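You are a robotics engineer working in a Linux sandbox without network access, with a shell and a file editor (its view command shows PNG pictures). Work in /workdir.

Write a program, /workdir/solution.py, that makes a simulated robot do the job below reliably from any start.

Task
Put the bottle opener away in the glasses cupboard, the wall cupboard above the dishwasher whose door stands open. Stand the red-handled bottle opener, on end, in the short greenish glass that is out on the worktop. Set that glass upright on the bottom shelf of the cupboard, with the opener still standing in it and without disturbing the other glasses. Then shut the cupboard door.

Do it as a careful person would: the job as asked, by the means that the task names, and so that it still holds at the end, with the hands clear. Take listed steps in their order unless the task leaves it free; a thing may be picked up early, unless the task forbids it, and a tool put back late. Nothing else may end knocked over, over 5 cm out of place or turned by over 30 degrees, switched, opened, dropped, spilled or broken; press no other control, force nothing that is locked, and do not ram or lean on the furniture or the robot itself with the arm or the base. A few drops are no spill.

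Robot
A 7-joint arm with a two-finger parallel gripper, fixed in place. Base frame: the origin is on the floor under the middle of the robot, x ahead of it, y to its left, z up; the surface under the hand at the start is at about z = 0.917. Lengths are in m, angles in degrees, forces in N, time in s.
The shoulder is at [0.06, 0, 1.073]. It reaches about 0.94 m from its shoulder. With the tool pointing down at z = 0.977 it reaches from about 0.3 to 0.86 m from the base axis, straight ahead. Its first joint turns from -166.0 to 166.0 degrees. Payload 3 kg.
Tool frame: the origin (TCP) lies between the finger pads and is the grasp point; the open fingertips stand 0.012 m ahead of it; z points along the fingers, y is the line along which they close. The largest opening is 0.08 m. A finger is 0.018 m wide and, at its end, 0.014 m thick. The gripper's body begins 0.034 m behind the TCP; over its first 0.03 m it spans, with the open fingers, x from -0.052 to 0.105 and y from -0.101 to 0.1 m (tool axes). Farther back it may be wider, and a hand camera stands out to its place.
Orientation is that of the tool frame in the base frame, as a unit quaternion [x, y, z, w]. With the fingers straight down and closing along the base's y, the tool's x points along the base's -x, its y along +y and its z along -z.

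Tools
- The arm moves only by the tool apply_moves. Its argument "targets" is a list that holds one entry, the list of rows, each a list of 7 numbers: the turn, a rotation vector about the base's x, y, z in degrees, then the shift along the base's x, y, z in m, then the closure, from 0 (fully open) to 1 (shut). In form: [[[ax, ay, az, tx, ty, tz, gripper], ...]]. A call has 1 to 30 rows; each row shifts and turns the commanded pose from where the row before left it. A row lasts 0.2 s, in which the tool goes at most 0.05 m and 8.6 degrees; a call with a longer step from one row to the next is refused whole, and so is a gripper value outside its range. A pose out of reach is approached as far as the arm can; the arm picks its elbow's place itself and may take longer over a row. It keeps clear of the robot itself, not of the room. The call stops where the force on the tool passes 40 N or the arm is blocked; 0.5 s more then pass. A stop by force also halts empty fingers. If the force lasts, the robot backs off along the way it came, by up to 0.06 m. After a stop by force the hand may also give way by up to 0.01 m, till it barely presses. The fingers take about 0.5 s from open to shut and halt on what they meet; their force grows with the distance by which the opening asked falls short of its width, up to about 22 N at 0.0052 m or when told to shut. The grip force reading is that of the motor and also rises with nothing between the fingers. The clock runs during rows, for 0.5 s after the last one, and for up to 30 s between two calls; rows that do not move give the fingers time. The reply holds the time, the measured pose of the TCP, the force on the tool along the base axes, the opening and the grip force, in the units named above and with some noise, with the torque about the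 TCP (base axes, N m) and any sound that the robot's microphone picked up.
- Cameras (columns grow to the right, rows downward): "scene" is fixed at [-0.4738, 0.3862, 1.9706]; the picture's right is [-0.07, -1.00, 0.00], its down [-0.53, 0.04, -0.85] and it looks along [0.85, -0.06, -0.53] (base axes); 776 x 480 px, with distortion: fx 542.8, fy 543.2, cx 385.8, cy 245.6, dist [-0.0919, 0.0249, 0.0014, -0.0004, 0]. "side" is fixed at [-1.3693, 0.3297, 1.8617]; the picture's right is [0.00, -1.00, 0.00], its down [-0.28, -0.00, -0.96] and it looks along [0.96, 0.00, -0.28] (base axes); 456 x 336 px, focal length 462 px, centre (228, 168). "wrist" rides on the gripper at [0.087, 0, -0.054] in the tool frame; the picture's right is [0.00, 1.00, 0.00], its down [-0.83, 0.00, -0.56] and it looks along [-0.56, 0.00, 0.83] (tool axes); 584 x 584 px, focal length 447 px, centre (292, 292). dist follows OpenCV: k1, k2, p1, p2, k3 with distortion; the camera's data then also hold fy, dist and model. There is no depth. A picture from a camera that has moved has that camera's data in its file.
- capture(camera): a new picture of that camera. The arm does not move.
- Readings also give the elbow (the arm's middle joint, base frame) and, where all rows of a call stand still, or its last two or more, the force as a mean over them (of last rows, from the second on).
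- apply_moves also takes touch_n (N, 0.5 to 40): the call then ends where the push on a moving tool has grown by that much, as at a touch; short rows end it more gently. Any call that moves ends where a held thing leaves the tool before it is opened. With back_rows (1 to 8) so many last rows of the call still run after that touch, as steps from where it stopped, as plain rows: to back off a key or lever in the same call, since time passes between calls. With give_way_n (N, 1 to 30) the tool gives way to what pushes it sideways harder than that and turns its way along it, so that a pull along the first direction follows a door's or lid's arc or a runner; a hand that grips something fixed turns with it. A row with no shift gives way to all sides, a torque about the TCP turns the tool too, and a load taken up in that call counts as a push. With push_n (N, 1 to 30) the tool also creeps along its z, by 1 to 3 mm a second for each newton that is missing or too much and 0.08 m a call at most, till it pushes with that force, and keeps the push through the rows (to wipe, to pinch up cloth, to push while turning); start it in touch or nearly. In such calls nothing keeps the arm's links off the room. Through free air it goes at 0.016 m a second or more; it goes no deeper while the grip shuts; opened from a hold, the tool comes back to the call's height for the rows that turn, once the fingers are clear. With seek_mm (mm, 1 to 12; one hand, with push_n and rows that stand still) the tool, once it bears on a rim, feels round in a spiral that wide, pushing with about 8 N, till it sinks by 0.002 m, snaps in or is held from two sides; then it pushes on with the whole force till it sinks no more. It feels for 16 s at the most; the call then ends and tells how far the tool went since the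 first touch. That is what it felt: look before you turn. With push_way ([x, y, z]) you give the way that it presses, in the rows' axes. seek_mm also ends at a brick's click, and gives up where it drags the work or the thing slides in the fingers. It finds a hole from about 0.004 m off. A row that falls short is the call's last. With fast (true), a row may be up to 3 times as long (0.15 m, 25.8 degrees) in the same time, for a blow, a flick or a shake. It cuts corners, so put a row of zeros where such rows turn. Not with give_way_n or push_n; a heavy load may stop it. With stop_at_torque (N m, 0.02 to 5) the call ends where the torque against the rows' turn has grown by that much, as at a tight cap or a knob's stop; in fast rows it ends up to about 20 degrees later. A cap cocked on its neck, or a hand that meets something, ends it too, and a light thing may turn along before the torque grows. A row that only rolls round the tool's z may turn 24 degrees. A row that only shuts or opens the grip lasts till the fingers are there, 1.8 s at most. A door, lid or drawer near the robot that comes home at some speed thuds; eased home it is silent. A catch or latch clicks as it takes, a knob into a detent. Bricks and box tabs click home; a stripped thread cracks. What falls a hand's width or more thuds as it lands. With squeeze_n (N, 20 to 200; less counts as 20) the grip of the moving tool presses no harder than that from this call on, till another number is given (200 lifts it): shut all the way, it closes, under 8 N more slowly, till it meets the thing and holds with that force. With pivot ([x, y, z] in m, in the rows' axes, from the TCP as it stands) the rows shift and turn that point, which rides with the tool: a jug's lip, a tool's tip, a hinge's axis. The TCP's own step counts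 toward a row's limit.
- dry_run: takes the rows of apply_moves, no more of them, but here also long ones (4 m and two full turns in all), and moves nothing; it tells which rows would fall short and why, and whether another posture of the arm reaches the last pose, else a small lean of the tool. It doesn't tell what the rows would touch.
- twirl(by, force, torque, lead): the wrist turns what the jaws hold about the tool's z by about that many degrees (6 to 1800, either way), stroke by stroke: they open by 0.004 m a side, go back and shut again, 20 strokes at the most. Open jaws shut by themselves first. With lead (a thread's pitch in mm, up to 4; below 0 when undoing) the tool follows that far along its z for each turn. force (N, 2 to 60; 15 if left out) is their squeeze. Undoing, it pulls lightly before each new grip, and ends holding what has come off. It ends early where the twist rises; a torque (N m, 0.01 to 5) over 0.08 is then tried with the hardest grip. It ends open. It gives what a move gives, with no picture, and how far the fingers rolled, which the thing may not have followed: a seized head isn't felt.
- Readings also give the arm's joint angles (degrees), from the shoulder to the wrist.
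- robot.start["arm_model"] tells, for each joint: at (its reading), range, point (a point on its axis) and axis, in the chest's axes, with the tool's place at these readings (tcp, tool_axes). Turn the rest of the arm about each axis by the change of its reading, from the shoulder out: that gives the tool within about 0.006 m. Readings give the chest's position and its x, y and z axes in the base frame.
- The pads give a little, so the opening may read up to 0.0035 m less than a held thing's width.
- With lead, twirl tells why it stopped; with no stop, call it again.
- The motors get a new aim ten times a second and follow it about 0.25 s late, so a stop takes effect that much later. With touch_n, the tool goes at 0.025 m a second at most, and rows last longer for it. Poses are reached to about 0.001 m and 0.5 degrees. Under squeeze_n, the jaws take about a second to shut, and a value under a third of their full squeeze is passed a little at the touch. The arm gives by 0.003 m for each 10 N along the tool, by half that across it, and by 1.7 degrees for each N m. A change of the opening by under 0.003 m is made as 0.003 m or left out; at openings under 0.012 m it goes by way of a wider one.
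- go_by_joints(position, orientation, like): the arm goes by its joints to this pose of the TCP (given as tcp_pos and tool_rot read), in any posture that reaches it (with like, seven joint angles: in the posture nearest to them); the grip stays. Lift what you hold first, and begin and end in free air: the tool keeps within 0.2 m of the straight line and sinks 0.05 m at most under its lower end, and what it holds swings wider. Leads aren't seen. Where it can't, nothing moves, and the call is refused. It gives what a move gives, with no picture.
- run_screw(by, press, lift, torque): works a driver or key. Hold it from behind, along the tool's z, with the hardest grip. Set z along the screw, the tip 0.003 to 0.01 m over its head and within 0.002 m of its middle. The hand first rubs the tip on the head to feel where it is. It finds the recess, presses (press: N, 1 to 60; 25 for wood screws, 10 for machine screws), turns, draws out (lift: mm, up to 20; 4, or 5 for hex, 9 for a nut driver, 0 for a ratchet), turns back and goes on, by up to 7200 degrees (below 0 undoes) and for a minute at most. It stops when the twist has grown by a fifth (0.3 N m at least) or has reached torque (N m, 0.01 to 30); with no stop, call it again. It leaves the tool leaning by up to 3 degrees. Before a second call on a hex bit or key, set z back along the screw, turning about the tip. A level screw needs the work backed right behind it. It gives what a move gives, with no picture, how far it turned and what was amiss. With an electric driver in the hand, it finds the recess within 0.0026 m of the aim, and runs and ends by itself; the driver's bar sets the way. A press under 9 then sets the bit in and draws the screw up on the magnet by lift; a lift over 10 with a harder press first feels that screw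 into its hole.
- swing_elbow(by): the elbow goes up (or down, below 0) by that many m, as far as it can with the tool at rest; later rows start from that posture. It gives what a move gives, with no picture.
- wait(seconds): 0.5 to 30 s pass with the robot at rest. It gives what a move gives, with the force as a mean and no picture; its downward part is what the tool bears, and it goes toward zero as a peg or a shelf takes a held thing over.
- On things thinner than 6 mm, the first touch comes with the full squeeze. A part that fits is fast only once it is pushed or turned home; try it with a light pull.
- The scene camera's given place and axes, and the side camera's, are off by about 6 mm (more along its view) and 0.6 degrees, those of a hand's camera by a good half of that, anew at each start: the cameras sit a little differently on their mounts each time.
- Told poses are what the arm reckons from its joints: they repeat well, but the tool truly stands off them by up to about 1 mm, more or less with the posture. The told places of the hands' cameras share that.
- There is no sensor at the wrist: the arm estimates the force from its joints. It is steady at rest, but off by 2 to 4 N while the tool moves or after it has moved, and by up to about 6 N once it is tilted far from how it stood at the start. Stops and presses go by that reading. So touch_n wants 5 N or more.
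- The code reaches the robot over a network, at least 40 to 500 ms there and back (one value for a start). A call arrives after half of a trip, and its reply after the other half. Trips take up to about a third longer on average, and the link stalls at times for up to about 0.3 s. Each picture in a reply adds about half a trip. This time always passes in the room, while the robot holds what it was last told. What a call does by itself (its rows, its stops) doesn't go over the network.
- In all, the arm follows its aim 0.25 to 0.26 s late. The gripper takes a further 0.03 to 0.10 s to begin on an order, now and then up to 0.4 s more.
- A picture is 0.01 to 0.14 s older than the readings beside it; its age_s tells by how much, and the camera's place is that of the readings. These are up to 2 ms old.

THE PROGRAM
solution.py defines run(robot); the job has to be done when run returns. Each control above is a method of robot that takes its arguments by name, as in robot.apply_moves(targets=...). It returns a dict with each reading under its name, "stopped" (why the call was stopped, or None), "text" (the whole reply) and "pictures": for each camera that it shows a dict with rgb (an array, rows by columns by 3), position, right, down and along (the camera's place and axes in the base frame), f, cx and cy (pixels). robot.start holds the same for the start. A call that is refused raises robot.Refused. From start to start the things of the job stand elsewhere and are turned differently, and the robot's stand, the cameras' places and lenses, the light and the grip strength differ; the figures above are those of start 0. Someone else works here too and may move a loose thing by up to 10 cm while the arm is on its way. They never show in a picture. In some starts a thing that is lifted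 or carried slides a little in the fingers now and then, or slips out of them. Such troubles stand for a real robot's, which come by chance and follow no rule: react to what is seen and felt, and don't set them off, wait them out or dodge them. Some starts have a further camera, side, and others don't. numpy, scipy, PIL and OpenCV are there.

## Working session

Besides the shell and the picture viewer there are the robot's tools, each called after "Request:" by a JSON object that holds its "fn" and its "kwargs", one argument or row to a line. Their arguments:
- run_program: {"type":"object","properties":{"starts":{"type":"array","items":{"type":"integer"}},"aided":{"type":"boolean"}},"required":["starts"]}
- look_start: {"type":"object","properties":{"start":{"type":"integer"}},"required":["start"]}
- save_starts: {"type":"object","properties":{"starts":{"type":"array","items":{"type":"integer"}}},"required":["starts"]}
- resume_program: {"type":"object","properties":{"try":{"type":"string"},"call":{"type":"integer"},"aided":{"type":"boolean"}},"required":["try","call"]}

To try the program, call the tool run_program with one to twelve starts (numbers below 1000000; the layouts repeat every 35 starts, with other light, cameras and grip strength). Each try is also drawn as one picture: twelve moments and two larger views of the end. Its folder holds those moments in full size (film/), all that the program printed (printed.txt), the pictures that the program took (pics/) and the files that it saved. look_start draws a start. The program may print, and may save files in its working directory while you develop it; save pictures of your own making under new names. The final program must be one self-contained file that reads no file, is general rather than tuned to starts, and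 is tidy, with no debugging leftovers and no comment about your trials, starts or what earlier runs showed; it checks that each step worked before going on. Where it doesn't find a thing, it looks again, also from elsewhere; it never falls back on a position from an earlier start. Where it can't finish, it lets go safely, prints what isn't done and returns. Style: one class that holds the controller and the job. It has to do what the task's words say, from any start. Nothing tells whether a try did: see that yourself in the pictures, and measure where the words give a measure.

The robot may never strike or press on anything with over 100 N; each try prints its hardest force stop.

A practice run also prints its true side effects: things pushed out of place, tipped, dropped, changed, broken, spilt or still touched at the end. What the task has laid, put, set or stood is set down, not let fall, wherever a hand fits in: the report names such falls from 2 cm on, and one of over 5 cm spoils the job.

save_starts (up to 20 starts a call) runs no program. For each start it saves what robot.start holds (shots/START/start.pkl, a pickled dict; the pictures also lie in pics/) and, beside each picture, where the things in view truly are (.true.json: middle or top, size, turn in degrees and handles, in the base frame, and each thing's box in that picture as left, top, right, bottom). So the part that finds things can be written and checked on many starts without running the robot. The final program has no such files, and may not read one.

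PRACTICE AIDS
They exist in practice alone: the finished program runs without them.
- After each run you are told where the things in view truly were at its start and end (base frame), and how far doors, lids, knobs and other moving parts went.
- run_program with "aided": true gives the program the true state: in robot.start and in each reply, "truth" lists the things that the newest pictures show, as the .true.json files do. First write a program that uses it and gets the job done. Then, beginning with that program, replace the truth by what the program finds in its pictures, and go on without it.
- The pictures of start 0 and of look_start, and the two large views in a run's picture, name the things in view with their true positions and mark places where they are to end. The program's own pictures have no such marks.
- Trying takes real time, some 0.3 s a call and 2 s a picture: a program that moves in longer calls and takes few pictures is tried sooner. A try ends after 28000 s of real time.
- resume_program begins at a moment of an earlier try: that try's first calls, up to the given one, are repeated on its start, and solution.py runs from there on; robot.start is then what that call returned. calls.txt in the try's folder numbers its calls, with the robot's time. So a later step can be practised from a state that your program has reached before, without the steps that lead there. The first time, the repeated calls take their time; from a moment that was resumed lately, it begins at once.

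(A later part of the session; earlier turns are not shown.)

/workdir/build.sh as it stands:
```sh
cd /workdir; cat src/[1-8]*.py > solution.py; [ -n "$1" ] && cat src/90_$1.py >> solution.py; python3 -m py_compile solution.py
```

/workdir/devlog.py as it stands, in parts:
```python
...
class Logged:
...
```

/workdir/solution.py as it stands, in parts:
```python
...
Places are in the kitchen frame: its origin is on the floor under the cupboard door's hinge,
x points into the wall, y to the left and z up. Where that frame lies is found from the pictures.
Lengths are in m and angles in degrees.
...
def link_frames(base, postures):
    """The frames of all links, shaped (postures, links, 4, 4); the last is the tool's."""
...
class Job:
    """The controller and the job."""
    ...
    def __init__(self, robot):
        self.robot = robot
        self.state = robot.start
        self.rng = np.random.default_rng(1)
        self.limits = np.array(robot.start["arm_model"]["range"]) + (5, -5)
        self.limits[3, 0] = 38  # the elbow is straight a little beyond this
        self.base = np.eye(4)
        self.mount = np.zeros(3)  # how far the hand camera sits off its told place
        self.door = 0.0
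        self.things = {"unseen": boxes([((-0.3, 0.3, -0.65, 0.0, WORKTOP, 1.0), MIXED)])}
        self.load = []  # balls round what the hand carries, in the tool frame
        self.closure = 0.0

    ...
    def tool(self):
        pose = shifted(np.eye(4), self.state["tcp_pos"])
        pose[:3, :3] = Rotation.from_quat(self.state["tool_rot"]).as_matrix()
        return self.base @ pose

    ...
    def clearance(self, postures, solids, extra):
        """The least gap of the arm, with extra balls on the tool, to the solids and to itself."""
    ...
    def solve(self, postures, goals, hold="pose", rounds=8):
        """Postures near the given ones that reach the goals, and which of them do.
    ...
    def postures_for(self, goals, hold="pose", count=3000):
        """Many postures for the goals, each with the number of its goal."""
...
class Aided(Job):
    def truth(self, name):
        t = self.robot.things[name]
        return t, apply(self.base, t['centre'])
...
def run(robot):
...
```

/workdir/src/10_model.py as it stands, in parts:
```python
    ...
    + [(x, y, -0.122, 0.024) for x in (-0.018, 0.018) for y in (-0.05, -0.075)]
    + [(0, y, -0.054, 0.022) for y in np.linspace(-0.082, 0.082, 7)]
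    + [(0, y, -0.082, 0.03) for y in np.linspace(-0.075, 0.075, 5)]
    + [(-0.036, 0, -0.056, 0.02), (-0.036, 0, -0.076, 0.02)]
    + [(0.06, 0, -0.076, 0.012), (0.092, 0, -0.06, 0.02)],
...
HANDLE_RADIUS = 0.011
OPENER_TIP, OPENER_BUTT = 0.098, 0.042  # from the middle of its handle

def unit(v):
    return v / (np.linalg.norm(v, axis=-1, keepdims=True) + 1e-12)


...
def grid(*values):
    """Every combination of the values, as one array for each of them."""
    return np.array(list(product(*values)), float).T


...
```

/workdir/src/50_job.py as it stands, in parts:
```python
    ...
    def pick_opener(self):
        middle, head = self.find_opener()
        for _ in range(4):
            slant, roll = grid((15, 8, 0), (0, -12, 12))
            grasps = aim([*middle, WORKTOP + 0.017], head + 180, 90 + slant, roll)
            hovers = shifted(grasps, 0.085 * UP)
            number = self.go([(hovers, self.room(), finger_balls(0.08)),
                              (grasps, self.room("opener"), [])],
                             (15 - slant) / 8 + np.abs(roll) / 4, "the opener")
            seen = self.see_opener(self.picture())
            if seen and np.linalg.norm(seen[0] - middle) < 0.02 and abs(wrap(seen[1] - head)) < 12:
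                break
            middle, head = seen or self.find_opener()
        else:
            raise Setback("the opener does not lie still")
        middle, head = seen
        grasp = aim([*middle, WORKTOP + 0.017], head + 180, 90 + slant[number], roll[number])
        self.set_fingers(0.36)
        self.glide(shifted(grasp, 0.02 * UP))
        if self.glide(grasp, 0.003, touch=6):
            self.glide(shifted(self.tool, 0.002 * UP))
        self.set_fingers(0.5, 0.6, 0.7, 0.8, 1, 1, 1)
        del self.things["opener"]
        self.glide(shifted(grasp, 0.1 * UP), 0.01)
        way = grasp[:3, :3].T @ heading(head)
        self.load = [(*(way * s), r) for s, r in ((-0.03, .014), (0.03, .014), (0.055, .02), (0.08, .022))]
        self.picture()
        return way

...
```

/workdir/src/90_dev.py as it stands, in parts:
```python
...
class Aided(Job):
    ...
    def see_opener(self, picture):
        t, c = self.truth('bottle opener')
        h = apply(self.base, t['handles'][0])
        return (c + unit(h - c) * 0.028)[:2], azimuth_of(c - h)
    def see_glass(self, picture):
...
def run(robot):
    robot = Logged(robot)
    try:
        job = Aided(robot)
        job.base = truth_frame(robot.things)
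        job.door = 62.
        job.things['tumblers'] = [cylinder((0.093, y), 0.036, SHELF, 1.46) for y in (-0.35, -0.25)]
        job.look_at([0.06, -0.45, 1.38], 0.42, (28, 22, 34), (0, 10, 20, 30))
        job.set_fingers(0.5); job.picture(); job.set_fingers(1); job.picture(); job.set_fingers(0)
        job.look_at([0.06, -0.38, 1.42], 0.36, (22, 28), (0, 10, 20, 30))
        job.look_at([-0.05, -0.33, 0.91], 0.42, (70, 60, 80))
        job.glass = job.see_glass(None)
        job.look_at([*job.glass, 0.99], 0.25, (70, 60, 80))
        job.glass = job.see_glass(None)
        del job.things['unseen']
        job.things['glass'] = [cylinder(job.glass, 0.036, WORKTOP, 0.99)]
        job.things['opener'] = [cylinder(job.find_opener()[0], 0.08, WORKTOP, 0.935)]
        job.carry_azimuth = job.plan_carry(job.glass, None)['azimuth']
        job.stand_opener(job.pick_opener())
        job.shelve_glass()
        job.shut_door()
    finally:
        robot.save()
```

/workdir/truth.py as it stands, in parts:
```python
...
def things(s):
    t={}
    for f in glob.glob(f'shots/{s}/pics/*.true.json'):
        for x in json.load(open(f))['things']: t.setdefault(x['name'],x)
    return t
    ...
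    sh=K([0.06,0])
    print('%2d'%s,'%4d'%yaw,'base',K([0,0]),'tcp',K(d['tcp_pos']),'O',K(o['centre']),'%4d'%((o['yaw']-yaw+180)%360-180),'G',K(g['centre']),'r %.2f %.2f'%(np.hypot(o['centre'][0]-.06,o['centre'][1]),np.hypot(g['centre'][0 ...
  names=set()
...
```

Request:
{"fn": "run_program", "kwargs": {
  "starts": [9],
  "aided": true
}}

```text
start 9: the program crashed; ended at 33 s after 27 calls; force stops 0; side effects: bottle opener is still touched; picture: runs/005_start9/film.png
truly, at the start (base frame, m): bottle opener middle [0.552, -0.071, 0.922], turned 164.0 degrees; green glass middle [0.584, 0.206, 0.95], turned 139.0 degrees; glasses cupboard bottom shelf top [0.846, 0.212, 1.364], turned -90.0 degrees; glasses cupboard door middle [0.428, 0.361, 1.705], turned to 62.0 degrees (shut 0.0, open 105.0); water glass middle [0.775, 0.192, 1.412], turned -75.0 degrees; water glass middle [0.77, 0.289, 1.412], turned -82.0 degrees; water glass middle [0.9, 0.18, 1.412], turned -90.0 degrees; water glass middle [0.9, 0.28, 1.412], turned -90.0 degrees; tall glass middle [0.77, 0.077, 1.67], turned -88.0 degrees; tall glass middle [0.771, 0.17, 1.67], turned -81.0 degrees; tall glass middle [0.772, -0.008, 1.67], turned -99.0 degrees; tall glass middle [0.772, 0.265, 1.67], turned -89.0 degrees
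truly, at the end (base frame, m): bottle opener middle [0.551, -0.072, 1.017], turned 162.0 degrees; green glass middle [0.584, 0.206, 0.95], turned 139.0 degrees; glasses cupboard bottom shelf top [0.846, 0.212, 1.364], turned -90.0 degrees; glasses cupboard door middle [0.428, 0.361, 1.705], turned to 62.0 degrees (shut 0.0, open 105.0); front left burner cap middle [0.565, -0.27, 0.94], turned -90.0 degrees; front left pan support middle [0.565, -0.27, 0.938], turned -90.0 degrees; back left burner cap middle [0.805, -0.245, 0.94], turned -90.0 degrees; back left pan support middle [0.805, -0.245, 0.938], turned -90.0 degrees; oven function knob middle [0.395, -0.23, 0.792], turned to 0.0 degrees (shut 0.0, open 180.0)
truly, parts that move: glasses cupboard door turns from 0 (shut) to 105 (open) degrees: 62 at the start, 62 to 62 on the way, 62 at the end; oven function knob turns from 0 (shut) to 180 (open) degrees: 0 at the start, 0 to 0 on the way, 0 at the end
carry 27.8 0.065 -0.46 -10.0 14.0 -14.0 [  37.   -3.  -35.   98.  -55.   16. -124.] [  43.    9.  -11.  140. -123.   55.  -26.] [0.019 0.049 0.075 0.084 0.084 0.085 0.083 0.087 0.082 0.077 0.082 0.083 0.08  0.063 0.046 0.011]
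  call 23 apply_moves t 26.8 stopped stopped in row 7: the force on the tool changed by as much as was asked; the commanded pose now lies on the row's line, as far along as the tool got dev 0.0 F [-1.2, -2.2, -0.1] w 0.051 []
   truth 26 bottle opener [0.551, -0.072, 1.017] tilt 0 yaw 162.0 
real time 59
Traceback (most recent call last):
  File "solution.py", line 841, in run
    job.stand_opener(job.pick_opener())
    ~~~~~~~~~~~~~~~~^^^^^^^^^^^^^^^^^^^
  File "solution.py", line 662, in stand_opener
    number = self.go([(shifted(above, back * 0.12), self.room(), fingers + self.load),
  File "solution.py", line 577, in go
    postures, which = self.choose(legs, costs, what)
                      ~~~~~~~~~~~^^^^^^^^^^^^^^^^^^^
  File "solution.py", line 466, in choose
    raise Setback(f"the arm cannot reach {what}")
<run_path>.Setback: the arm cannot reach the glass
```

```bash
cd /workdir; cat > mock.py <<'E'
"""kinematic stand-in for planning tests"""
import pickle,numpy as np,importlib.util,sys
from scipy.spatial.transform import Rotation
import truth
class Mock:
    class Refused(Exception): pass
    def __init__(s,S,start):
        s.S=S;s.start=pickle.load(open(f'/workdir/shots/{start}/start.pkl','rb'))
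        t=truth.things(start);s.things=t;s.start['truth']=list(t.values())
        s.q=np.array(s.start['joint angles'],float);s.w=0.08;s.hist=[];s.calls=0
        s.k=S.Job(s);s.k.limits=np.array(s.start['arm_model']['range'],float);s.hook=None
    def reply(s,stopped=None):
        T=s.S.link_frames(np.eye(4),s.q)[0,-1];s.calls+=1
        return {'stopped':stopped,'text':'','time':0,'tcp_pos':T[:3,3].tolist(),'tool_rot':Rotation.from_matrix(T[:3,:3]).as_quat().tolist(),'force':[0,0,0],'width':s.w,'joint angles':s.q.tolist(),'finger_force':0}
    def go_by_joints(s,position,orientation,like):
        for q in np.linspace(s.q,like,6)[1:]: s.hist.append(q)
        s.q=np.array(like);return s.reply()
    def apply_moves(s,targets,touch_n=None,**k):
        T=s.S.link_frames(np.eye(4),s.q)[0,-1];rows=targets[0]
        if touch_n:
            step=np.linalg.norm(rows[0][3:6]);rows=rows[:max(1,len(rows)-int(0.010/step))] if len(rows)*step>0.025 else rows
        for r in rows:
            T=T.copy();T[:3,:3]=Rotation.from_rotvec(np.radians(r[:3])).as_matrix()@T[:3,:3];T[:3,3]+=r[3:6]
            q,ok=s.k.solve(s.q[None],T[None]);s.q=q[0];s.hist.append(s.q);s.w=0.08*(1-r[6])
            if not ok[0]: print('   MOCK row falls short',s.q.round());break
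        return s.reply('touch' if touch_n and len(rows)<len(targets[0]) else None)
    def capture(s,camera): return {'pictures':{camera:s.start['pictures'][camera]}}
def load():
    sp=importlib.util.spec_from_file_location('sol','/workdir/solution.py');S=importlib.util.module_from_spec(sp);sp.loader.exec_module(S);return S
E
cat > /tmp/t.py <<'E'
import sys;sys.path.insert(0,'/workdir')
import mock,numpy as np,devlog
devlog.Logged.save=lambda s:None
S=mock.load()
old=S.Job.choose
def ch(self,legs,costs,what):
    if what=='the glass':
        q,w=self.postures_for(legs[0][0]);print(len(q))
        for p,so,ex in legs:
            q,ok=self.solve(q,p[w]);g=self.clearance(q,so,ex);print(ok.sum(),np.percentile(g[ok],[50,90,100]),p[10])
    return old(self,legs,costs,what)
S.Job.choose=ch
S.run(mock.Mock(S,9))
E
time python3 /tmp/t.py 2>&1 | tail -25
```

```text
1411 [0.038  0.0671 0.0672] [[ 0.225   0.      0.9744 -0.147 ]
 [ 0.     -1.      0.     -0.297 ]
 [ 0.9744  0.     -0.225   1.0575]
 [ 0.      0.      0.      1.    ]]
Traceback (most recent call last):
  File "/tmp/t.py", line 13, in <module>
    S.run(mock.Mock(S,9))
    ~~~~~^^^^^^^^^^^^^^^^
  File "/workdir/solution.py", line 841, in run
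    job.stand_opener(job.pick_opener())
    ~~~~~~~~~~~~~~~~^^^^^^^^^^^^^^^^^^^
  File "/workdir/solution.py", line 662, in stand_opener
    number = self.go([(shifted(above, back * 0.12), self.room(), fingers + self.load),
  File "/workdir/solution.py", line 577, in go
    postures, which = self.choose(legs, costs, what)
                      ~~~~~~~~~~~^^^^^^^^^^^^^^^^^^^
  File "/tmp/t.py", line 11, in ch
    return old(self,legs,costs,what)
  File "/workdir/solution.py", line 466, in choose
    raise Setback(f"the arm cannot reach {what}")
sol.Setback: the arm cannot reach the glass
real	0m4.649s
user	0m4.384s
sys	0m0.401s
```

```bash
cd /workdir; python3 -u /tmp/t.py 2>&1 | head -20
```

```text
carry 27.6 0.065 -0.46 -10.0 14.0 -14.0 [  37.   -3.  -34.   98.  -55.   16. -124.] [  39.    9.   -7.  140. -123.   55.  -26.] [0.019 0.048 0.075 0.086 0.087 0.086 0.069 0.077 0.077 0.075 0.079 0.085 0.08  0.063 0.046 0.011]
1488
1488 [0.0216 0.0721 0.0721] [[ 0.225   0.      0.9744 -0.197 ]
 [ 0.     -1.      0.     -0.297 ]
 [ 0.9744  0.     -0.225   1.1175]
 [ 0.      0.      0.      1.    ]]
1437 [0.0521 0.1007 0.1075] [[ 0.225   0.      0.9744 -0.077 ]
 [ 0.     -1.      0.     -0.297 ]
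 [ 0.9744  0.     -0.225   1.1175]
 [ 0.      0.      0.      1.    ]]
1206 [-0.0132 -0.0132 -0.0125] [[ 0.225   0.      0.9744 -0.077 ]
 [ 0.     -1.      0.     -0.297 ]
 [ 0.9744  0.     -0.225   1.0175]
 [ 0.      0.      0.      1.    ]]
1411 [0.038  0.0671 0.0672] [[ 0.225   0.      0.9744 -0.147 ]
 [ 0.     -1.      0.     -0.297 ]
 [ 0.9744  0.     -0.225   1.0575]
 [ 0.      0.      0.      1.    ]]
Traceback (most recent call last):
  File "/tmp/t.py", line 13, in <module>
```

```bash
cd /workdir; cat > sub.py <<'E'
def sub(f,a,b):
    s=open(f).read(); assert a in s,(f,a); open(f,'w').write(s.replace(a,b))
E
python3 - <<'E'
from sub import sub
sub('src/10_model.py','''    + [(0, y, -0.054, 0.022) for y in np.linspace(-0.082, 0.082, 7)]
    + [(0, y, -0.082, 0.03) for y in np.linspace(-0.075, 0.075, 5)]
    + [(-0.036, 0, -0.056, 0.02), (-0.036, 0, -0.076, 0.02)]''','''    + [(0, y, -0.053, 0.021) for y in np.linspace(-0.081, 0.081, 7)]
    + [(0, y, -0.082, 0.03) for y in np.linspace(-0.072, 0.072, 5)]
    + [(-0.043, y, z, 0.012) for y in (-0.007, 0.007) for z in (-0.054, -0.068)]''')
sub('src/10_model.py','OPENER_TIP, OPENER_BUTT = 0.098, 0.042  # from the middle of its handle','OPENER_TIP, OPENER_BUTT = 0.118, 0.022  # from the thickest part of its handle')
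sub('src/50_job.py','grid((15, 8, 0), (0, -12, 12))','grid((20, 12, 4), (0, -12, 12))')
sub('src/50_job.py','(15 - slant) / 8','(20 - slant) / 4')
sub('src/50_job.py','((-0.03, .014), (0.03, .014), (0.055, .02), (0.08, .022))','((-0.01, .014), (0.03, .014), (0.06, .016), (0.097, .022))')
sub('src/90_dev.py','unit(h - c) * 0.028','unit(h - c) * 0.048')
sub('src/90_dev.py','(-0.35, -0.25)','(-0.33, -0.25)')
E
sh build.sh dev
cat > t_plan.py <<'E'
import sys;sys.path.insert(0,'/workdir')
import mock,numpy as np,devlog,time
devlog.Logged.save=lambda s:None
S=mock.load()
for s in sys.argv[1:]:
    m=mock.Mock(S,int(s));t=time.time();print('--',s)
    try: S.run(m)
    except S.Setback as e: print('FAIL',e)
    print('calls',m.calls,'t %.0f'%(time.time()-t))
E
export OMP_NUM_THREADS=1 OPENBLAS_NUM_THREADS=1; python3 t_plan.py 9 7 4 >/tmp/a.txt & python3 t_plan.py 12 18 6 > /tmp/b.txt; wait; cat /tmp/a.txt /tmp/b.txt | grep -v '^touch\|call '
```

```text
-- 9
carry 18.6 0.092 -0.45 0.0 14.0 -19.0 [ -63.   58.  113.   91. -109.   52. -129.] [ -47.   56.   82.  144. -142.   98.  -55.] [0.015 0.029 0.069 0.094 0.124 0.083 0.079 0.093 0.128 0.131 0.114 0.097 0.08  0.063 0.046 0.011]
carry 19.8 0.092 -0.45 0.0 14.0 -14.0 [  41.    2.  -39.   97.  -16.    6. -162.] [  49.    9.  -17.  140. -122.   54.  -26.] [0.015 0.022 0.062 0.085 0.086 0.086 0.086 0.085 0.083 0.083 0.083 0.082 0.08  0.063 0.046 0.011]
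drift [ 3. -1. -1.  1.  5.  3. -2.]
door 8.8 0.47 1.362 [  76.   -5.   16.  122.  -94.  145. -141.] [  65.  -28.  -46.  120. -109.   50.  -81.] [0.036 0.039 0.04  0.034 0.04  0.04  0.038 0.038 0.036 0.035 0.03  0.017 0.004]
calls 70 t 9
-- 7
FAIL the arm finds no way through
calls 10 t 1
-- 4
carry 16.6 0.092 -0.45 0.0 14.0 -15.0 [ 120.  -50.  -78.   76. -123.   78. -113.] [ 129.  -60. -109.  115. -133.  103.  -57.] [0.015 0.033 0.067 0.091 0.107 0.079 0.077 0.098 0.13  0.131 0.114 0.097 0.08  0.063 0.046 0.011]
carry 16.6 0.092 -0.45 0.0 14.0 -18.0 [ -42.   17.   46.   75.  -80.   49. -108.] [ -30.   38.   44.  111. -111.   86.  -46.] [0.015 0.033 0.067 0.09  0.091 0.077 0.075 0.091 0.129 0.131 0.114 0.097 0.08  0.063 0.046 0.011]
drift [-1. -0.  2.  1. -0.  1.  0.]
door 8.4 0.47 1.362 [-95. -71.  96.  60. -61.  88. -29.] [-102.  -59.   73.  109.  -65.   28.  -47.] [0.024 0.03  0.036 0.042 0.043 0.04  0.045 0.043 0.041 0.041 0.04  0.029 0.004]
calls 69 t 8
-- 12
FAIL the arm finds no way through
calls 9 t 3
-- 18
carry 17.5 0.092 -0.45 0.0 14.0 -30.0 [  97.  -77.  -50.  103. -136.   88. -126.] [117. -47. -90. 151. -96. 124. -25.] [0.015 0.033 0.068 0.092 0.094 0.081 0.078 0.092 0.09  0.074 0.066 0.066 0.067 0.06  0.046 0.011]
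carry 17.5 0.092 -0.45 0.0 14.0 -29.0 [  70.  -40.  -65.   99. -102.   55. -111.] [ 62.   1. -38. 151. -75.  81. -28.] [0.015 0.033 0.068 0.08  0.08  0.08  0.078 0.08  0.08  0.08  0.08  0.08  0.08  0.063 0.046 0.011]
drift [ 1. -0.  1.  0.  1.  1. -0.]
door 7.4 0.47 1.362 [  63.    4.  -11.  125. -131.  133. -157.] [  63.  -43.  -51.  126. -119.   96.  -84.] [0.025 0.03  0.033 0.036 0.039 0.039 0.038 0.036 0.033 0.03  0.03  0.024 0.004]
calls 67 t 8
-- 6
carry 18.8 0.092 -0.45 0.0 14.0 -8.0 [ -79.   -6.   10.  100.  -61.   23. -115.] [ -59.   38.   15.   96. -113.   59.  -48.] [0.015 0.033 0.068 0.056 0.05  0.052 0.054 0.07  0.089 0.116 0.114 0.097 0.08  0.063 0.046 0.011]
carry 19.7 0.092 -0.45 0.0 14.0 -12.0 [  27.  -34.  -67.   98.  -99.   54. -109.] [-26.  41. -25.  94. -92.  45. -46.] [0.015 0.033 0.068 0.092 0.1   0.083 0.078 0.086 0.089 0.11  0.114 0.097 0.08  0.063 0.046 0.011]
drift [ 1. -1.  0.  1.  2.  2. -1.]
door 7.4 0.47 1.362 [  27.    6.  -17.  117. -121.  125.  -37.] [  10.  -20.  -52.  130. -134.  102.  -40.] [0.022 0.029 0.034 0.038 0.04  0.038 0.034 0.03  0.027 0.026 0.028 0.025 0.004]
calls 77 t 9
```

```bash
cd /workdir; ls; cat build.sh; wc -l src/*
```

```text
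__pycache__
build.sh
devlog.py
mock.py
mont.py
pics
runs
shots
solution.py
src
start0
sub.py
summ.py
t_loc.py
t_plan.py
truth.py
v
wire.py
cd /workdir; cat src/[1-8]*.py > solution.py; [ -n "$1" ] && cat src/90_$1.py >> solution.py; python3 -m py_compile solution.py
  233 src/10_model.py
  118 src/20_view.py
  267 src/40_motion.py
  178 src/50_job.py
   49 src/90_dev.py
  845 total
```

```bash
cd /workdir; cat src/10_model.py
```

```text
"""Stand the bottle opener in the green glass, put the glass in the cupboard, shut the door.

Places are in the kitchen frame: its origin is on the floor under the cupboard door's hinge,
x points into the wall, y to the left and z up. Where that frame lies is found from the pictures.
Lengths are in m and angles in degrees.
"""
from itertools import product

import cv2
import numpy as np
from scipy.spatial.transform import Rotation

UP = np.array([0.0, 0.0, 1.0])

# The arm: modified Denavit-Hartenberg rows (a, d, alpha), and how its readings map to them.
SHOULDER = (0.06, 0.0, 1.073)
LINKS = ((0, 0, 0), (0, 0, -90), (0, 0.316, 90), (0.0825, 0, 90),
         (-0.0825, 0.384, -90), (0, 0, 90), (0.088, 0.207, 90))
JOINT_SIGN = np.array([1, 1, 1, -1, 1, -1, 1])
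JOINT_ZERO = np.array([0, 0, 0, 0, 0, 180, 180])
JOINT_WEIGHT = np.array([1.0, 1.0, 1.0, 1.0, 0.7, 0.7, 0.5])

# Balls (x, y, z, radius) that cover each link in its own frame; the last is the tool frame.
LINK_BALLS = (
    [(0, 0, -0.25, 0.09), (0, 0, -0.15, 0.065), (0, 0, -0.05, 0.065), (0, -0.075, 0, 0.06)],
    [(0, 0, 0.075, 0.06), (0, -0.07, 0.03, 0.062), (0, -0.13, 0, 0.06), (0, -0.19, 0, 0.06)],
    [(0, 0, -0.07, 0.06), (0.04, 0.025, -0.035, 0.06), (0.0825, 0.06, 0, 0.06)],
    [(0, 0, 0.06, 0.06), (0, 0, 0, 0.058), (-0.04, 0.04, 0.025, 0.06), (-0.0825, 0.09, 0, 0.06)],
    [(0, 0, -0.23, 0.06), (0, 0.03, -0.175, 0.056), (0, 0.07, -0.12, 0.044),
     (0, 0.085, -0.065, 0.044), (0, 0.085, 0, 0.054), (0, 0.04, 0, 0.052)],
    [(0, 0, 0.01, 0.052), (0.045, 0.005, 0.01, 0.054), (0.088, 0.045, 0, 0.048),
     (0.088, -0.01, 0, 0.048)],
    [(0, 0, -0.14, 0.048), (0, 0, -0.112, 0.046), (0, 0.07, -0.108, 0.018)]
    + [(x, y, -0.122, 0.024) for x in (-0.018, 0.018) for y in (-0.05, -0.075)]
    + [(0, y, -0.053, 0.021) for y in np.linspace(-0.081, 0.081, 7)]
    + [(0, y, -0.082, 0.03) for y in np.linspace(-0.072, 0.072, 5)]
    + [(-0.043, y, z, 0.012) for y in (-0.007, 0.007) for z in (-0.054, -0.068)]
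    + [(0.06, 0, -0.076, 0.012), (0.092, 0, -0.06, 0.02)],
)
FINGERTIP = 0.012
CAMERA_PLACE = (0.087, 0.0, -0.054)
CAMERA_TILT = 34.2

# The kitchen's furniture as boxes (x0, x1, y0, y1, z0, z1) with the look of their surface.
WORKTOP, SHELF = 0.91, 1.364
SHELF_FRONT, SHELF_RIGHT = 0.011, -0.568
DOOR_WIDTH, DOOR_FACE, DOOR_BOTTOM = 0.584, -0.009, 1.347
DARK, WOOD, PALE, MIXED = range(4)
FURNITURE = (
    ((-0.305, 0.3, -2.2, 0.06, 0.87, WORKTOP), DARK),        # worktop
    ((-0.32, 0.3, -2.2, 0.6, 0.0, 0.87), MIXED),             # oven and dishwasher
    ((-0.27, 0.25, -1.2, -0.605, WORKTOP, 0.917), DARK),     # hob
    ((-0.21, 0.22, -1.16, -0.655, WORKTOP, 0.962), DARK),    # pan supports
    ((-1.2, -0.3, 0.03, 0.6, 0.12, 0.87), WOOD),             # sink unit
    ((-1.21, -0.3, 0.005, 0.06, 0.87, WORKTOP), DARK),       # worktop round the sink
    ((-1.21, -0.9, 0.06, 0.6, 0.87, WORKTOP), DARK),
    ((-0.9, 0.3, 0.06, 0.6, 0.87, 0.915), MIXED),            # sink
    ((-0.3, 0.14, 0.1, 0.52, WORKTOP, 1.05), MIXED),         # dish rack
    ((0.3, 0.5, -2.2, 0.8, 0.0, 2.6), PALE),                 # tiled wall
    ((-1.21, 0.3, 0.6, 0.8, 0.0, 2.6), PALE),                # window wall
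    ((-1.85, -1.21, 0.27, 0.8, 0.0, 2.6), PALE),             # pillar
    ((-0.186, 0.3, -1.21, -0.625, 1.83, 1.9), MIXED),        # cooker hood
    ((-0.01, 0.3, -2.4, -1.28, 1.315, 2.1), WOOD),           # next wall cupboard
    ((-0.019, 0.3, -0.595, 0.012, 1.315, 1.346), WOOD),      # pelmet
    ((SHELF_FRONT, 0.3, SHELF_RIGHT, -0.015, 1.346, SHELF), PALE),  # bottom shelf
    ((0.032, 0.3, SHELF_RIGHT, -0.015, 1.582, 2.064), PALE),  # shelves above it
    ((0.283, 0.3, SHELF_RIGHT, -0.015, SHELF, 1.582), PALE),  # back panel
    ((SHELF_FRONT, 0.3, -0.587, SHELF_RIGHT, 1.346, 2.064), WOOD),  # side panels
    ((SHELF_FRONT, 0.3, -0.015, 0.004, 1.346, 2.064), WOOD),
    ((0.013, 0.3, SHELF_RIGHT, -0.567, SHELF, 2.064), PALE),  # their linings
    ((0.013, 0.3, -0.016, -0.015, SHELF, 2.064), PALE),
)
DOOR_PARTS = (
    ((DOOR_FACE, 0.009, -DOOR_WIDTH, 0.0, DOOR_BOTTOM, 2.063), WOOD),
    ((-0.044, DOOR_FACE, -0.537, -0.523, 1.38, 1.58), MIXED),  # handle
)
KITCHEN_ROLL = ((0.127, -0.018), 0.075, WORKTOP, 1.2)
ROBOT_STAND = (  # in the base frame
    ((-0.195, -0.115, 0.125, 0.205, 0.7, 1.55), MIXED),
    ((-0.23, -0.04, 0.1, 0.26, 1.49, 1.64), MIXED),
    ((-0.23, 0.17, -0.17, 0.22, 0.0, 0.745), MIXED),
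)

# The things of the job.
GLASS_RADIUS, GLASS_HEIGHT, GLASS_FLOOR = 0.035, 0.08, 0.012
TUMBLER_RADIUS, TUMBLER_HEIGHT = 0.035, 0.095
HANDLE_RADIUS = 0.011
OPENER_TIP, OPENER_BUTT = 0.118, 0.022  # from the thickest part of its handle


def unit(v):
    return v / (np.linalg.norm(v, axis=-1, keepdims=True) + 1e-12)


def heading(azimuth):
    a = np.radians(azimuth)
    return np.stack([np.cos(a), np.sin(a), np.zeros_like(a)], -1)


def azimuth_of(v):
    return np.degrees(np.arctan2(v[..., 1], v[..., 0]))


def wrap(angle):
    return (angle + 180) % 360 - 180


def grid(*values):
    """Every combination of the values, as one array for each of them."""
    return np.array(list(product(*values)), float).T


def flat_pose(x, y, yaw):
    pose = np.eye(4)
    pose[:3, 0], pose[:3, 1], pose[:2, 3] = heading(yaw), heading(yaw + 90), (x, y)
    return pose


def apply(pose, points):
    return np.asarray(points, float) @ pose[:3, :3].T + pose[:3, 3]


def shifted(poses, shift):
    poses = np.array(poses)
    poses[..., :3, 3] += shift
    return poses


def aim(point, azimuth, pitch, roll=0.0):
    """Tool poses that point along an azimuth, pitched down, with the camera on the upper side.

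    The roll turns them about the level line of that azimuth.
    """
    azimuth, pitch, roll = np.broadcast_arrays(azimuth, np.radians(pitch), np.radians(roll))
    ahead, left = heading(azimuth), heading(azimuth + 90)
    up = np.cos(roll)[..., None] * UP + np.sin(roll)[..., None] * left
    c, s = np.cos(pitch)[..., None], np.sin(pitch)[..., None]
    x, z = s * ahead + c * up, c * ahead - s * up
    poses = np.tile(np.eye(4), azimuth.shape + (1, 1))
    poses[..., :3, :] = np.stack([x, np.cross(z, x), z, np.broadcast_to(point, x.shape)], -1)
    return poses


def turn_between(a, b):
    """Rotation vectors (radians) that turn the axes of poses a into those of b."""
    m = b[..., :3, :3] @ np.swapaxes(a[..., :3, :3], -1, -2)
    v = np.stack([m[..., 2, 1] - m[..., 1, 2], m[..., 0, 2] - m[..., 2, 0],
                  m[..., 1, 0] - m[..., 0, 1]], -1)
    angle = np.arctan2(np.linalg.norm(v, axis=-1), np.trace(m, axis1=-2, axis2=-1) - 1)
    return unit(v) * angle[..., None]


def link_frames(base, postures):
    """The frames of all links, shaped (postures, links, 4, 4); the last is the tool's."""
    angles = np.radians(np.atleast_2d(postures) * JOINT_SIGN + JOINT_ZERO)
    frame, frames = base @ shifted(np.eye(4), SHOULDER), []
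    for (a, d, alpha), angle in zip(LINKS, angles.T):
        c, s = np.cos(angle), np.sin(angle)
        ca, sa = np.cos(np.radians(alpha)), np.sin(np.radians(alpha))
        step = np.tile([[0, 0, 0, a], [0, 0, -sa, -d * sa], [0, 0, ca, d * ca], [0, 0, 0, 1.0]],
                       (len(angle), 1, 1))
        step[:, 0, 0], step[:, 1, 0], step[:, 2, 0] = c, s * ca, s * sa
        step[:, 0, 1], step[:, 1, 1], step[:, 2, 1] = -s, c * ca, c * sa
        frame = frame @ step
        frames.append(frame)
    return np.stack(frames, 1)


def place_balls(frames, balls):
    """Middles (postures, balls, 3) and radii of the balls that ride on the given frames."""
    balls = [np.reshape(group, (-1, 4)) for group in balls]
    middles = [group[:, :3] @ np.swapaxes(frames[:, i, :3, :3], 1, 2) + frames[:, i, None, :3, 3]
               for i, group in enumerate(balls)]
    return np.concatenate(middles, 1).astype(np.float32), np.concatenate(balls)[:, 3]


def finger_balls(opening):
    return [(0, side * (opening / 2 + out), z, radius) for side in (-1, 1)
            for out, z, radius in ((0.007, 0.002, 0.012), (0.013, -0.02, 0.014))]


def boxes(parts, pose=np.eye(4)):
    """Solids as rows: middle (3), half size (3), rounding of the upright edges, yaw, look."""
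    rows = []
    for bounds, look in parts:
        low, high = np.reshape(bounds, (3, 2)).T
        rows.append([*apply(pose, (low + high) / 2), *(high - low) / 2, 0,
                     azimuth_of(pose[:3, 0]), look])
    return rows


def cylinder(middle, radius, bottom, top):
    return [middle[0], middle[1], (bottom + top) / 2, 0, 0, (top - bottom) / 2, radius, 0, MIXED]


def door_pose(angle):
    return flat_pose(0, 0, -angle)


def in_solid_axes(vectors, solids):
    """Components of vectors (..., solids, 3) along the solids' own axes."""
    c, s = np.float32(heading(solids[:, 7]).T[:2])
    x, y, z = np.moveaxis(vectors, -1, 0)
    return c * x + s * y, c * y - s * x, z


def distance_to(points, solids):
    """Signed distance from each point to the nearest solid."""
    solids = np.array(solids, np.float32)
    local = in_solid_axes(points[..., None, :] - solids[:, :3], solids)
    x, y, z = (np.abs(v) - half for v, half in zip(local, solids[:, 3:6].T))

    def corner(u, v):
        outside = np.sqrt(np.maximum(u, 0) ** 2 + np.maximum(v, 0) ** 2)
        return outside + np.minimum(np.maximum(u, v), 0)

    return corner(corner(x, y) - solids[:, 6], z).min(-1)


def first_hit(origin, rays, solids):
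    """How far each ray runs, and the look of the solid that it meets."""
    solids = np.array(solids, np.float32)
    half = solids[:, 3:6] + solids[:, 6:7] * np.float32([1, 1, 0])
    starts = in_solid_axes(np.float32(origin) - solids[:, :3], solids)
    ways = in_solid_axes(np.float32(rays)[:, None], solids)
    enter, leave = np.float32(0), np.float32(99)
    for start, way, size in zip(starts, ways, half.T):
        pace = 1 / (way + np.float32(1e-9))
        middle, span = -start * pace, size * np.abs(pace)
        enter, leave = np.maximum(enter, middle - span), np.minimum(leave, middle + span)
    reach = np.where((enter < leave) & (enter > 0), enter, np.inf)
    nearest = reach.min(1)
    return nearest, np.where(np.isfinite(nearest), solids[reach.argmin(1), 8], MIXED).astype(int)
```

```bash
cd /workdir; cat src/20_view.py
```

```text
def camera_pose(picture):
    pose = np.eye(4)
    pose[:3] = np.stack([picture[k] for k in ("right", "down", "along", "position")], 1)
    return pose


def lens(picture):
    matrix = np.array([[picture["f"], 0, picture["cx"] - 0.5],
                       [0, picture.get("fy", picture["f"]), picture["cy"] - 0.5], [0, 0, 1]])
    return matrix, np.array(picture.get("dist", np.zeros(5)), float)


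def pixel_rays(picture, pixels):
    """Unit rays through pixels, in the camera's own axes."""
    flat = cv2.undistortPoints(np.float64(pixels)[:, None], *lens(picture))[:, 0]
    return unit(np.c_[flat, np.ones(len(flat))])


def project(picture, points):
    """Where points appear in a picture of the hand camera; far outside it if behind the lens."""
    pose = camera_pose(picture)
    local = (points - pose[:3, 3]) @ pose[:3, :3]
    pixels = local @ lens(picture)[0].T
    ahead = local[..., 2:] > 0.01
    return np.where(ahead, pixels[..., :2] / np.maximum(local[..., 2:], 0.01), -1e3)


def sample(image, pixels, outside=0.0):
    """The image's values at an array of pixels, which is shaped (rows, columns, 2)."""
    return cv2.remap(np.float32(image), np.float32(pixels), None, cv2.INTER_LINEAR,
                     borderMode=cv2.BORDER_CONSTANT, borderValue=(outside,) * 3)


def ramp(value, low, high):
    return np.clip((value - low) / (high - low), 0, 1)


def smooth(picture, sigma):
    return cv2.GaussianBlur(np.float32(picture["rgb"]), (0, 0), sigma)


def warmth(rgb):
    return (rgb[..., 0] - rgb[..., 2]) / (rgb.sum(-1) + 45)


def surface_looks(picture, sigma):
    """For each pixel, how much it looks DARK, like WOOD and PALE."""
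    rgb = smooth(picture, sigma)
    grey, warm = rgb.mean(-1), warmth(rgb)
    wood = ramp(warm - np.percentile(warm[grey > 60], 10), 0.09, 0.16)
    white = np.percentile(grey, 97) + 60
    dark = (1 - wood) * ramp(grey / white, 0.28, 0.16)
    return np.stack([dark, wood, 1 - wood - dark], -1)


def climb(score, start, steps, halvings):
    """Pattern search for the greatest score; returns the place and its score."""
    best, steps = np.array(start, float), np.array(steps, float)
    moves = np.unique(grid(*[(-1, 0, 1)] * len(best)).T * (steps > 0), axis=0)
    moves = moves[np.abs(moves).sum(1) > 0]
    top = score(best)
    for _ in range(halvings):
        for _ in range(8):
            tries = best + moves * steps
            scores = [score(place) for place in tries]
            if max(scores) <= top:
                break
            best, top = tries[np.argmax(scores)], max(scores)
        steps /= 2
    return best, top


def ray_evidence(picture, arm_balls, count):
    """About so many rays of a picture (base frame) that miss the robot, and what they show."""
    rows, columns = picture["rgb"].shape[:2]
    stride = np.sqrt(rows * columns / count)
    pixels = grid(np.arange(stride / 2, columns, stride), np.arange(stride / 2, rows, stride)).T
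    pose = camera_pose(picture)
    origin, rays = pose[:3, 3], pixel_rays(picture, pixels) @ pose[:3, :3].T
    offsets, radii = arm_balls[0] - origin, arm_balls[1]
    along = rays @ offsets.T
    distance = np.linalg.norm(offsets, axis=1)
    on_arm = (along > 0) & (distance ** 2 - along ** 2 < radii ** 2) & (distance > 2 * radii)
    free = ~on_arm.any(1) & np.isinf(first_hit(origin, rays, boxes(ROBOT_STAND))[0])
    looks = sample(surface_looks(picture, stride / 4), pixels[None, free])[0]
    return origin, rays[free], np.c_[looks - 0.2 - looks.mean(0) / 2, np.zeros(len(looks))]


def agreement(evidence, x, y, yaw, door):
    """How well the furniture explains the rays, with the base and the door standing so."""
    base = flat_pose(x, y, yaw)
    solids = boxes(DOOR_PARTS, door_pose(door)) + FURNITURE_SOLIDS
    total = 0.0
    for origin, rays, looks in evidence:
        seen = first_hit(apply(base, origin), rays @ base[:3, :3].T, solids)[1]
        total += looks[np.arange(len(seen)), seen].sum()
    return total / sum(len(rays) for _, rays, _ in evidence)


def fit_kitchen(shots):
    """The base's x, y and yaw in the kitchen and the door's angle, and how well they fit.

    Each shot is a picture in the base frame with the balls of the arm at that time.
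    """
    coarse, fine = ([ray_evidence(*shot, count) for shot in shots] for count in (300, 2500))
    stands = grid(np.arange(-1.05, -0.4, 0.1), np.arange(-1.4, -0.15, 0.1),
                  np.arange(-180, 180, 12), [60]).T
    best = stands[np.argsort([-agreement(coarse, *stand) for stand in stands])[:10]]
    rough = [climb(lambda v: agreement(coarse, *v), stand, (0.05, 0.05, 5, 0), 2)
             for stand in best]
    place = max(rough, key=lambda found: agreement(fine, *found[0]))[0]
    place[3] = max(range(0, 106, 5), key=lambda door: agreement(fine, *place[:3], door))
    return climb(lambda v: agreement(fine, *v), place, (0.02, 0.02, 1.5, 3), 3)


FURNITURE_SOLIDS = boxes(FURNITURE) + [cylinder(*KITCHEN_ROLL)]
```

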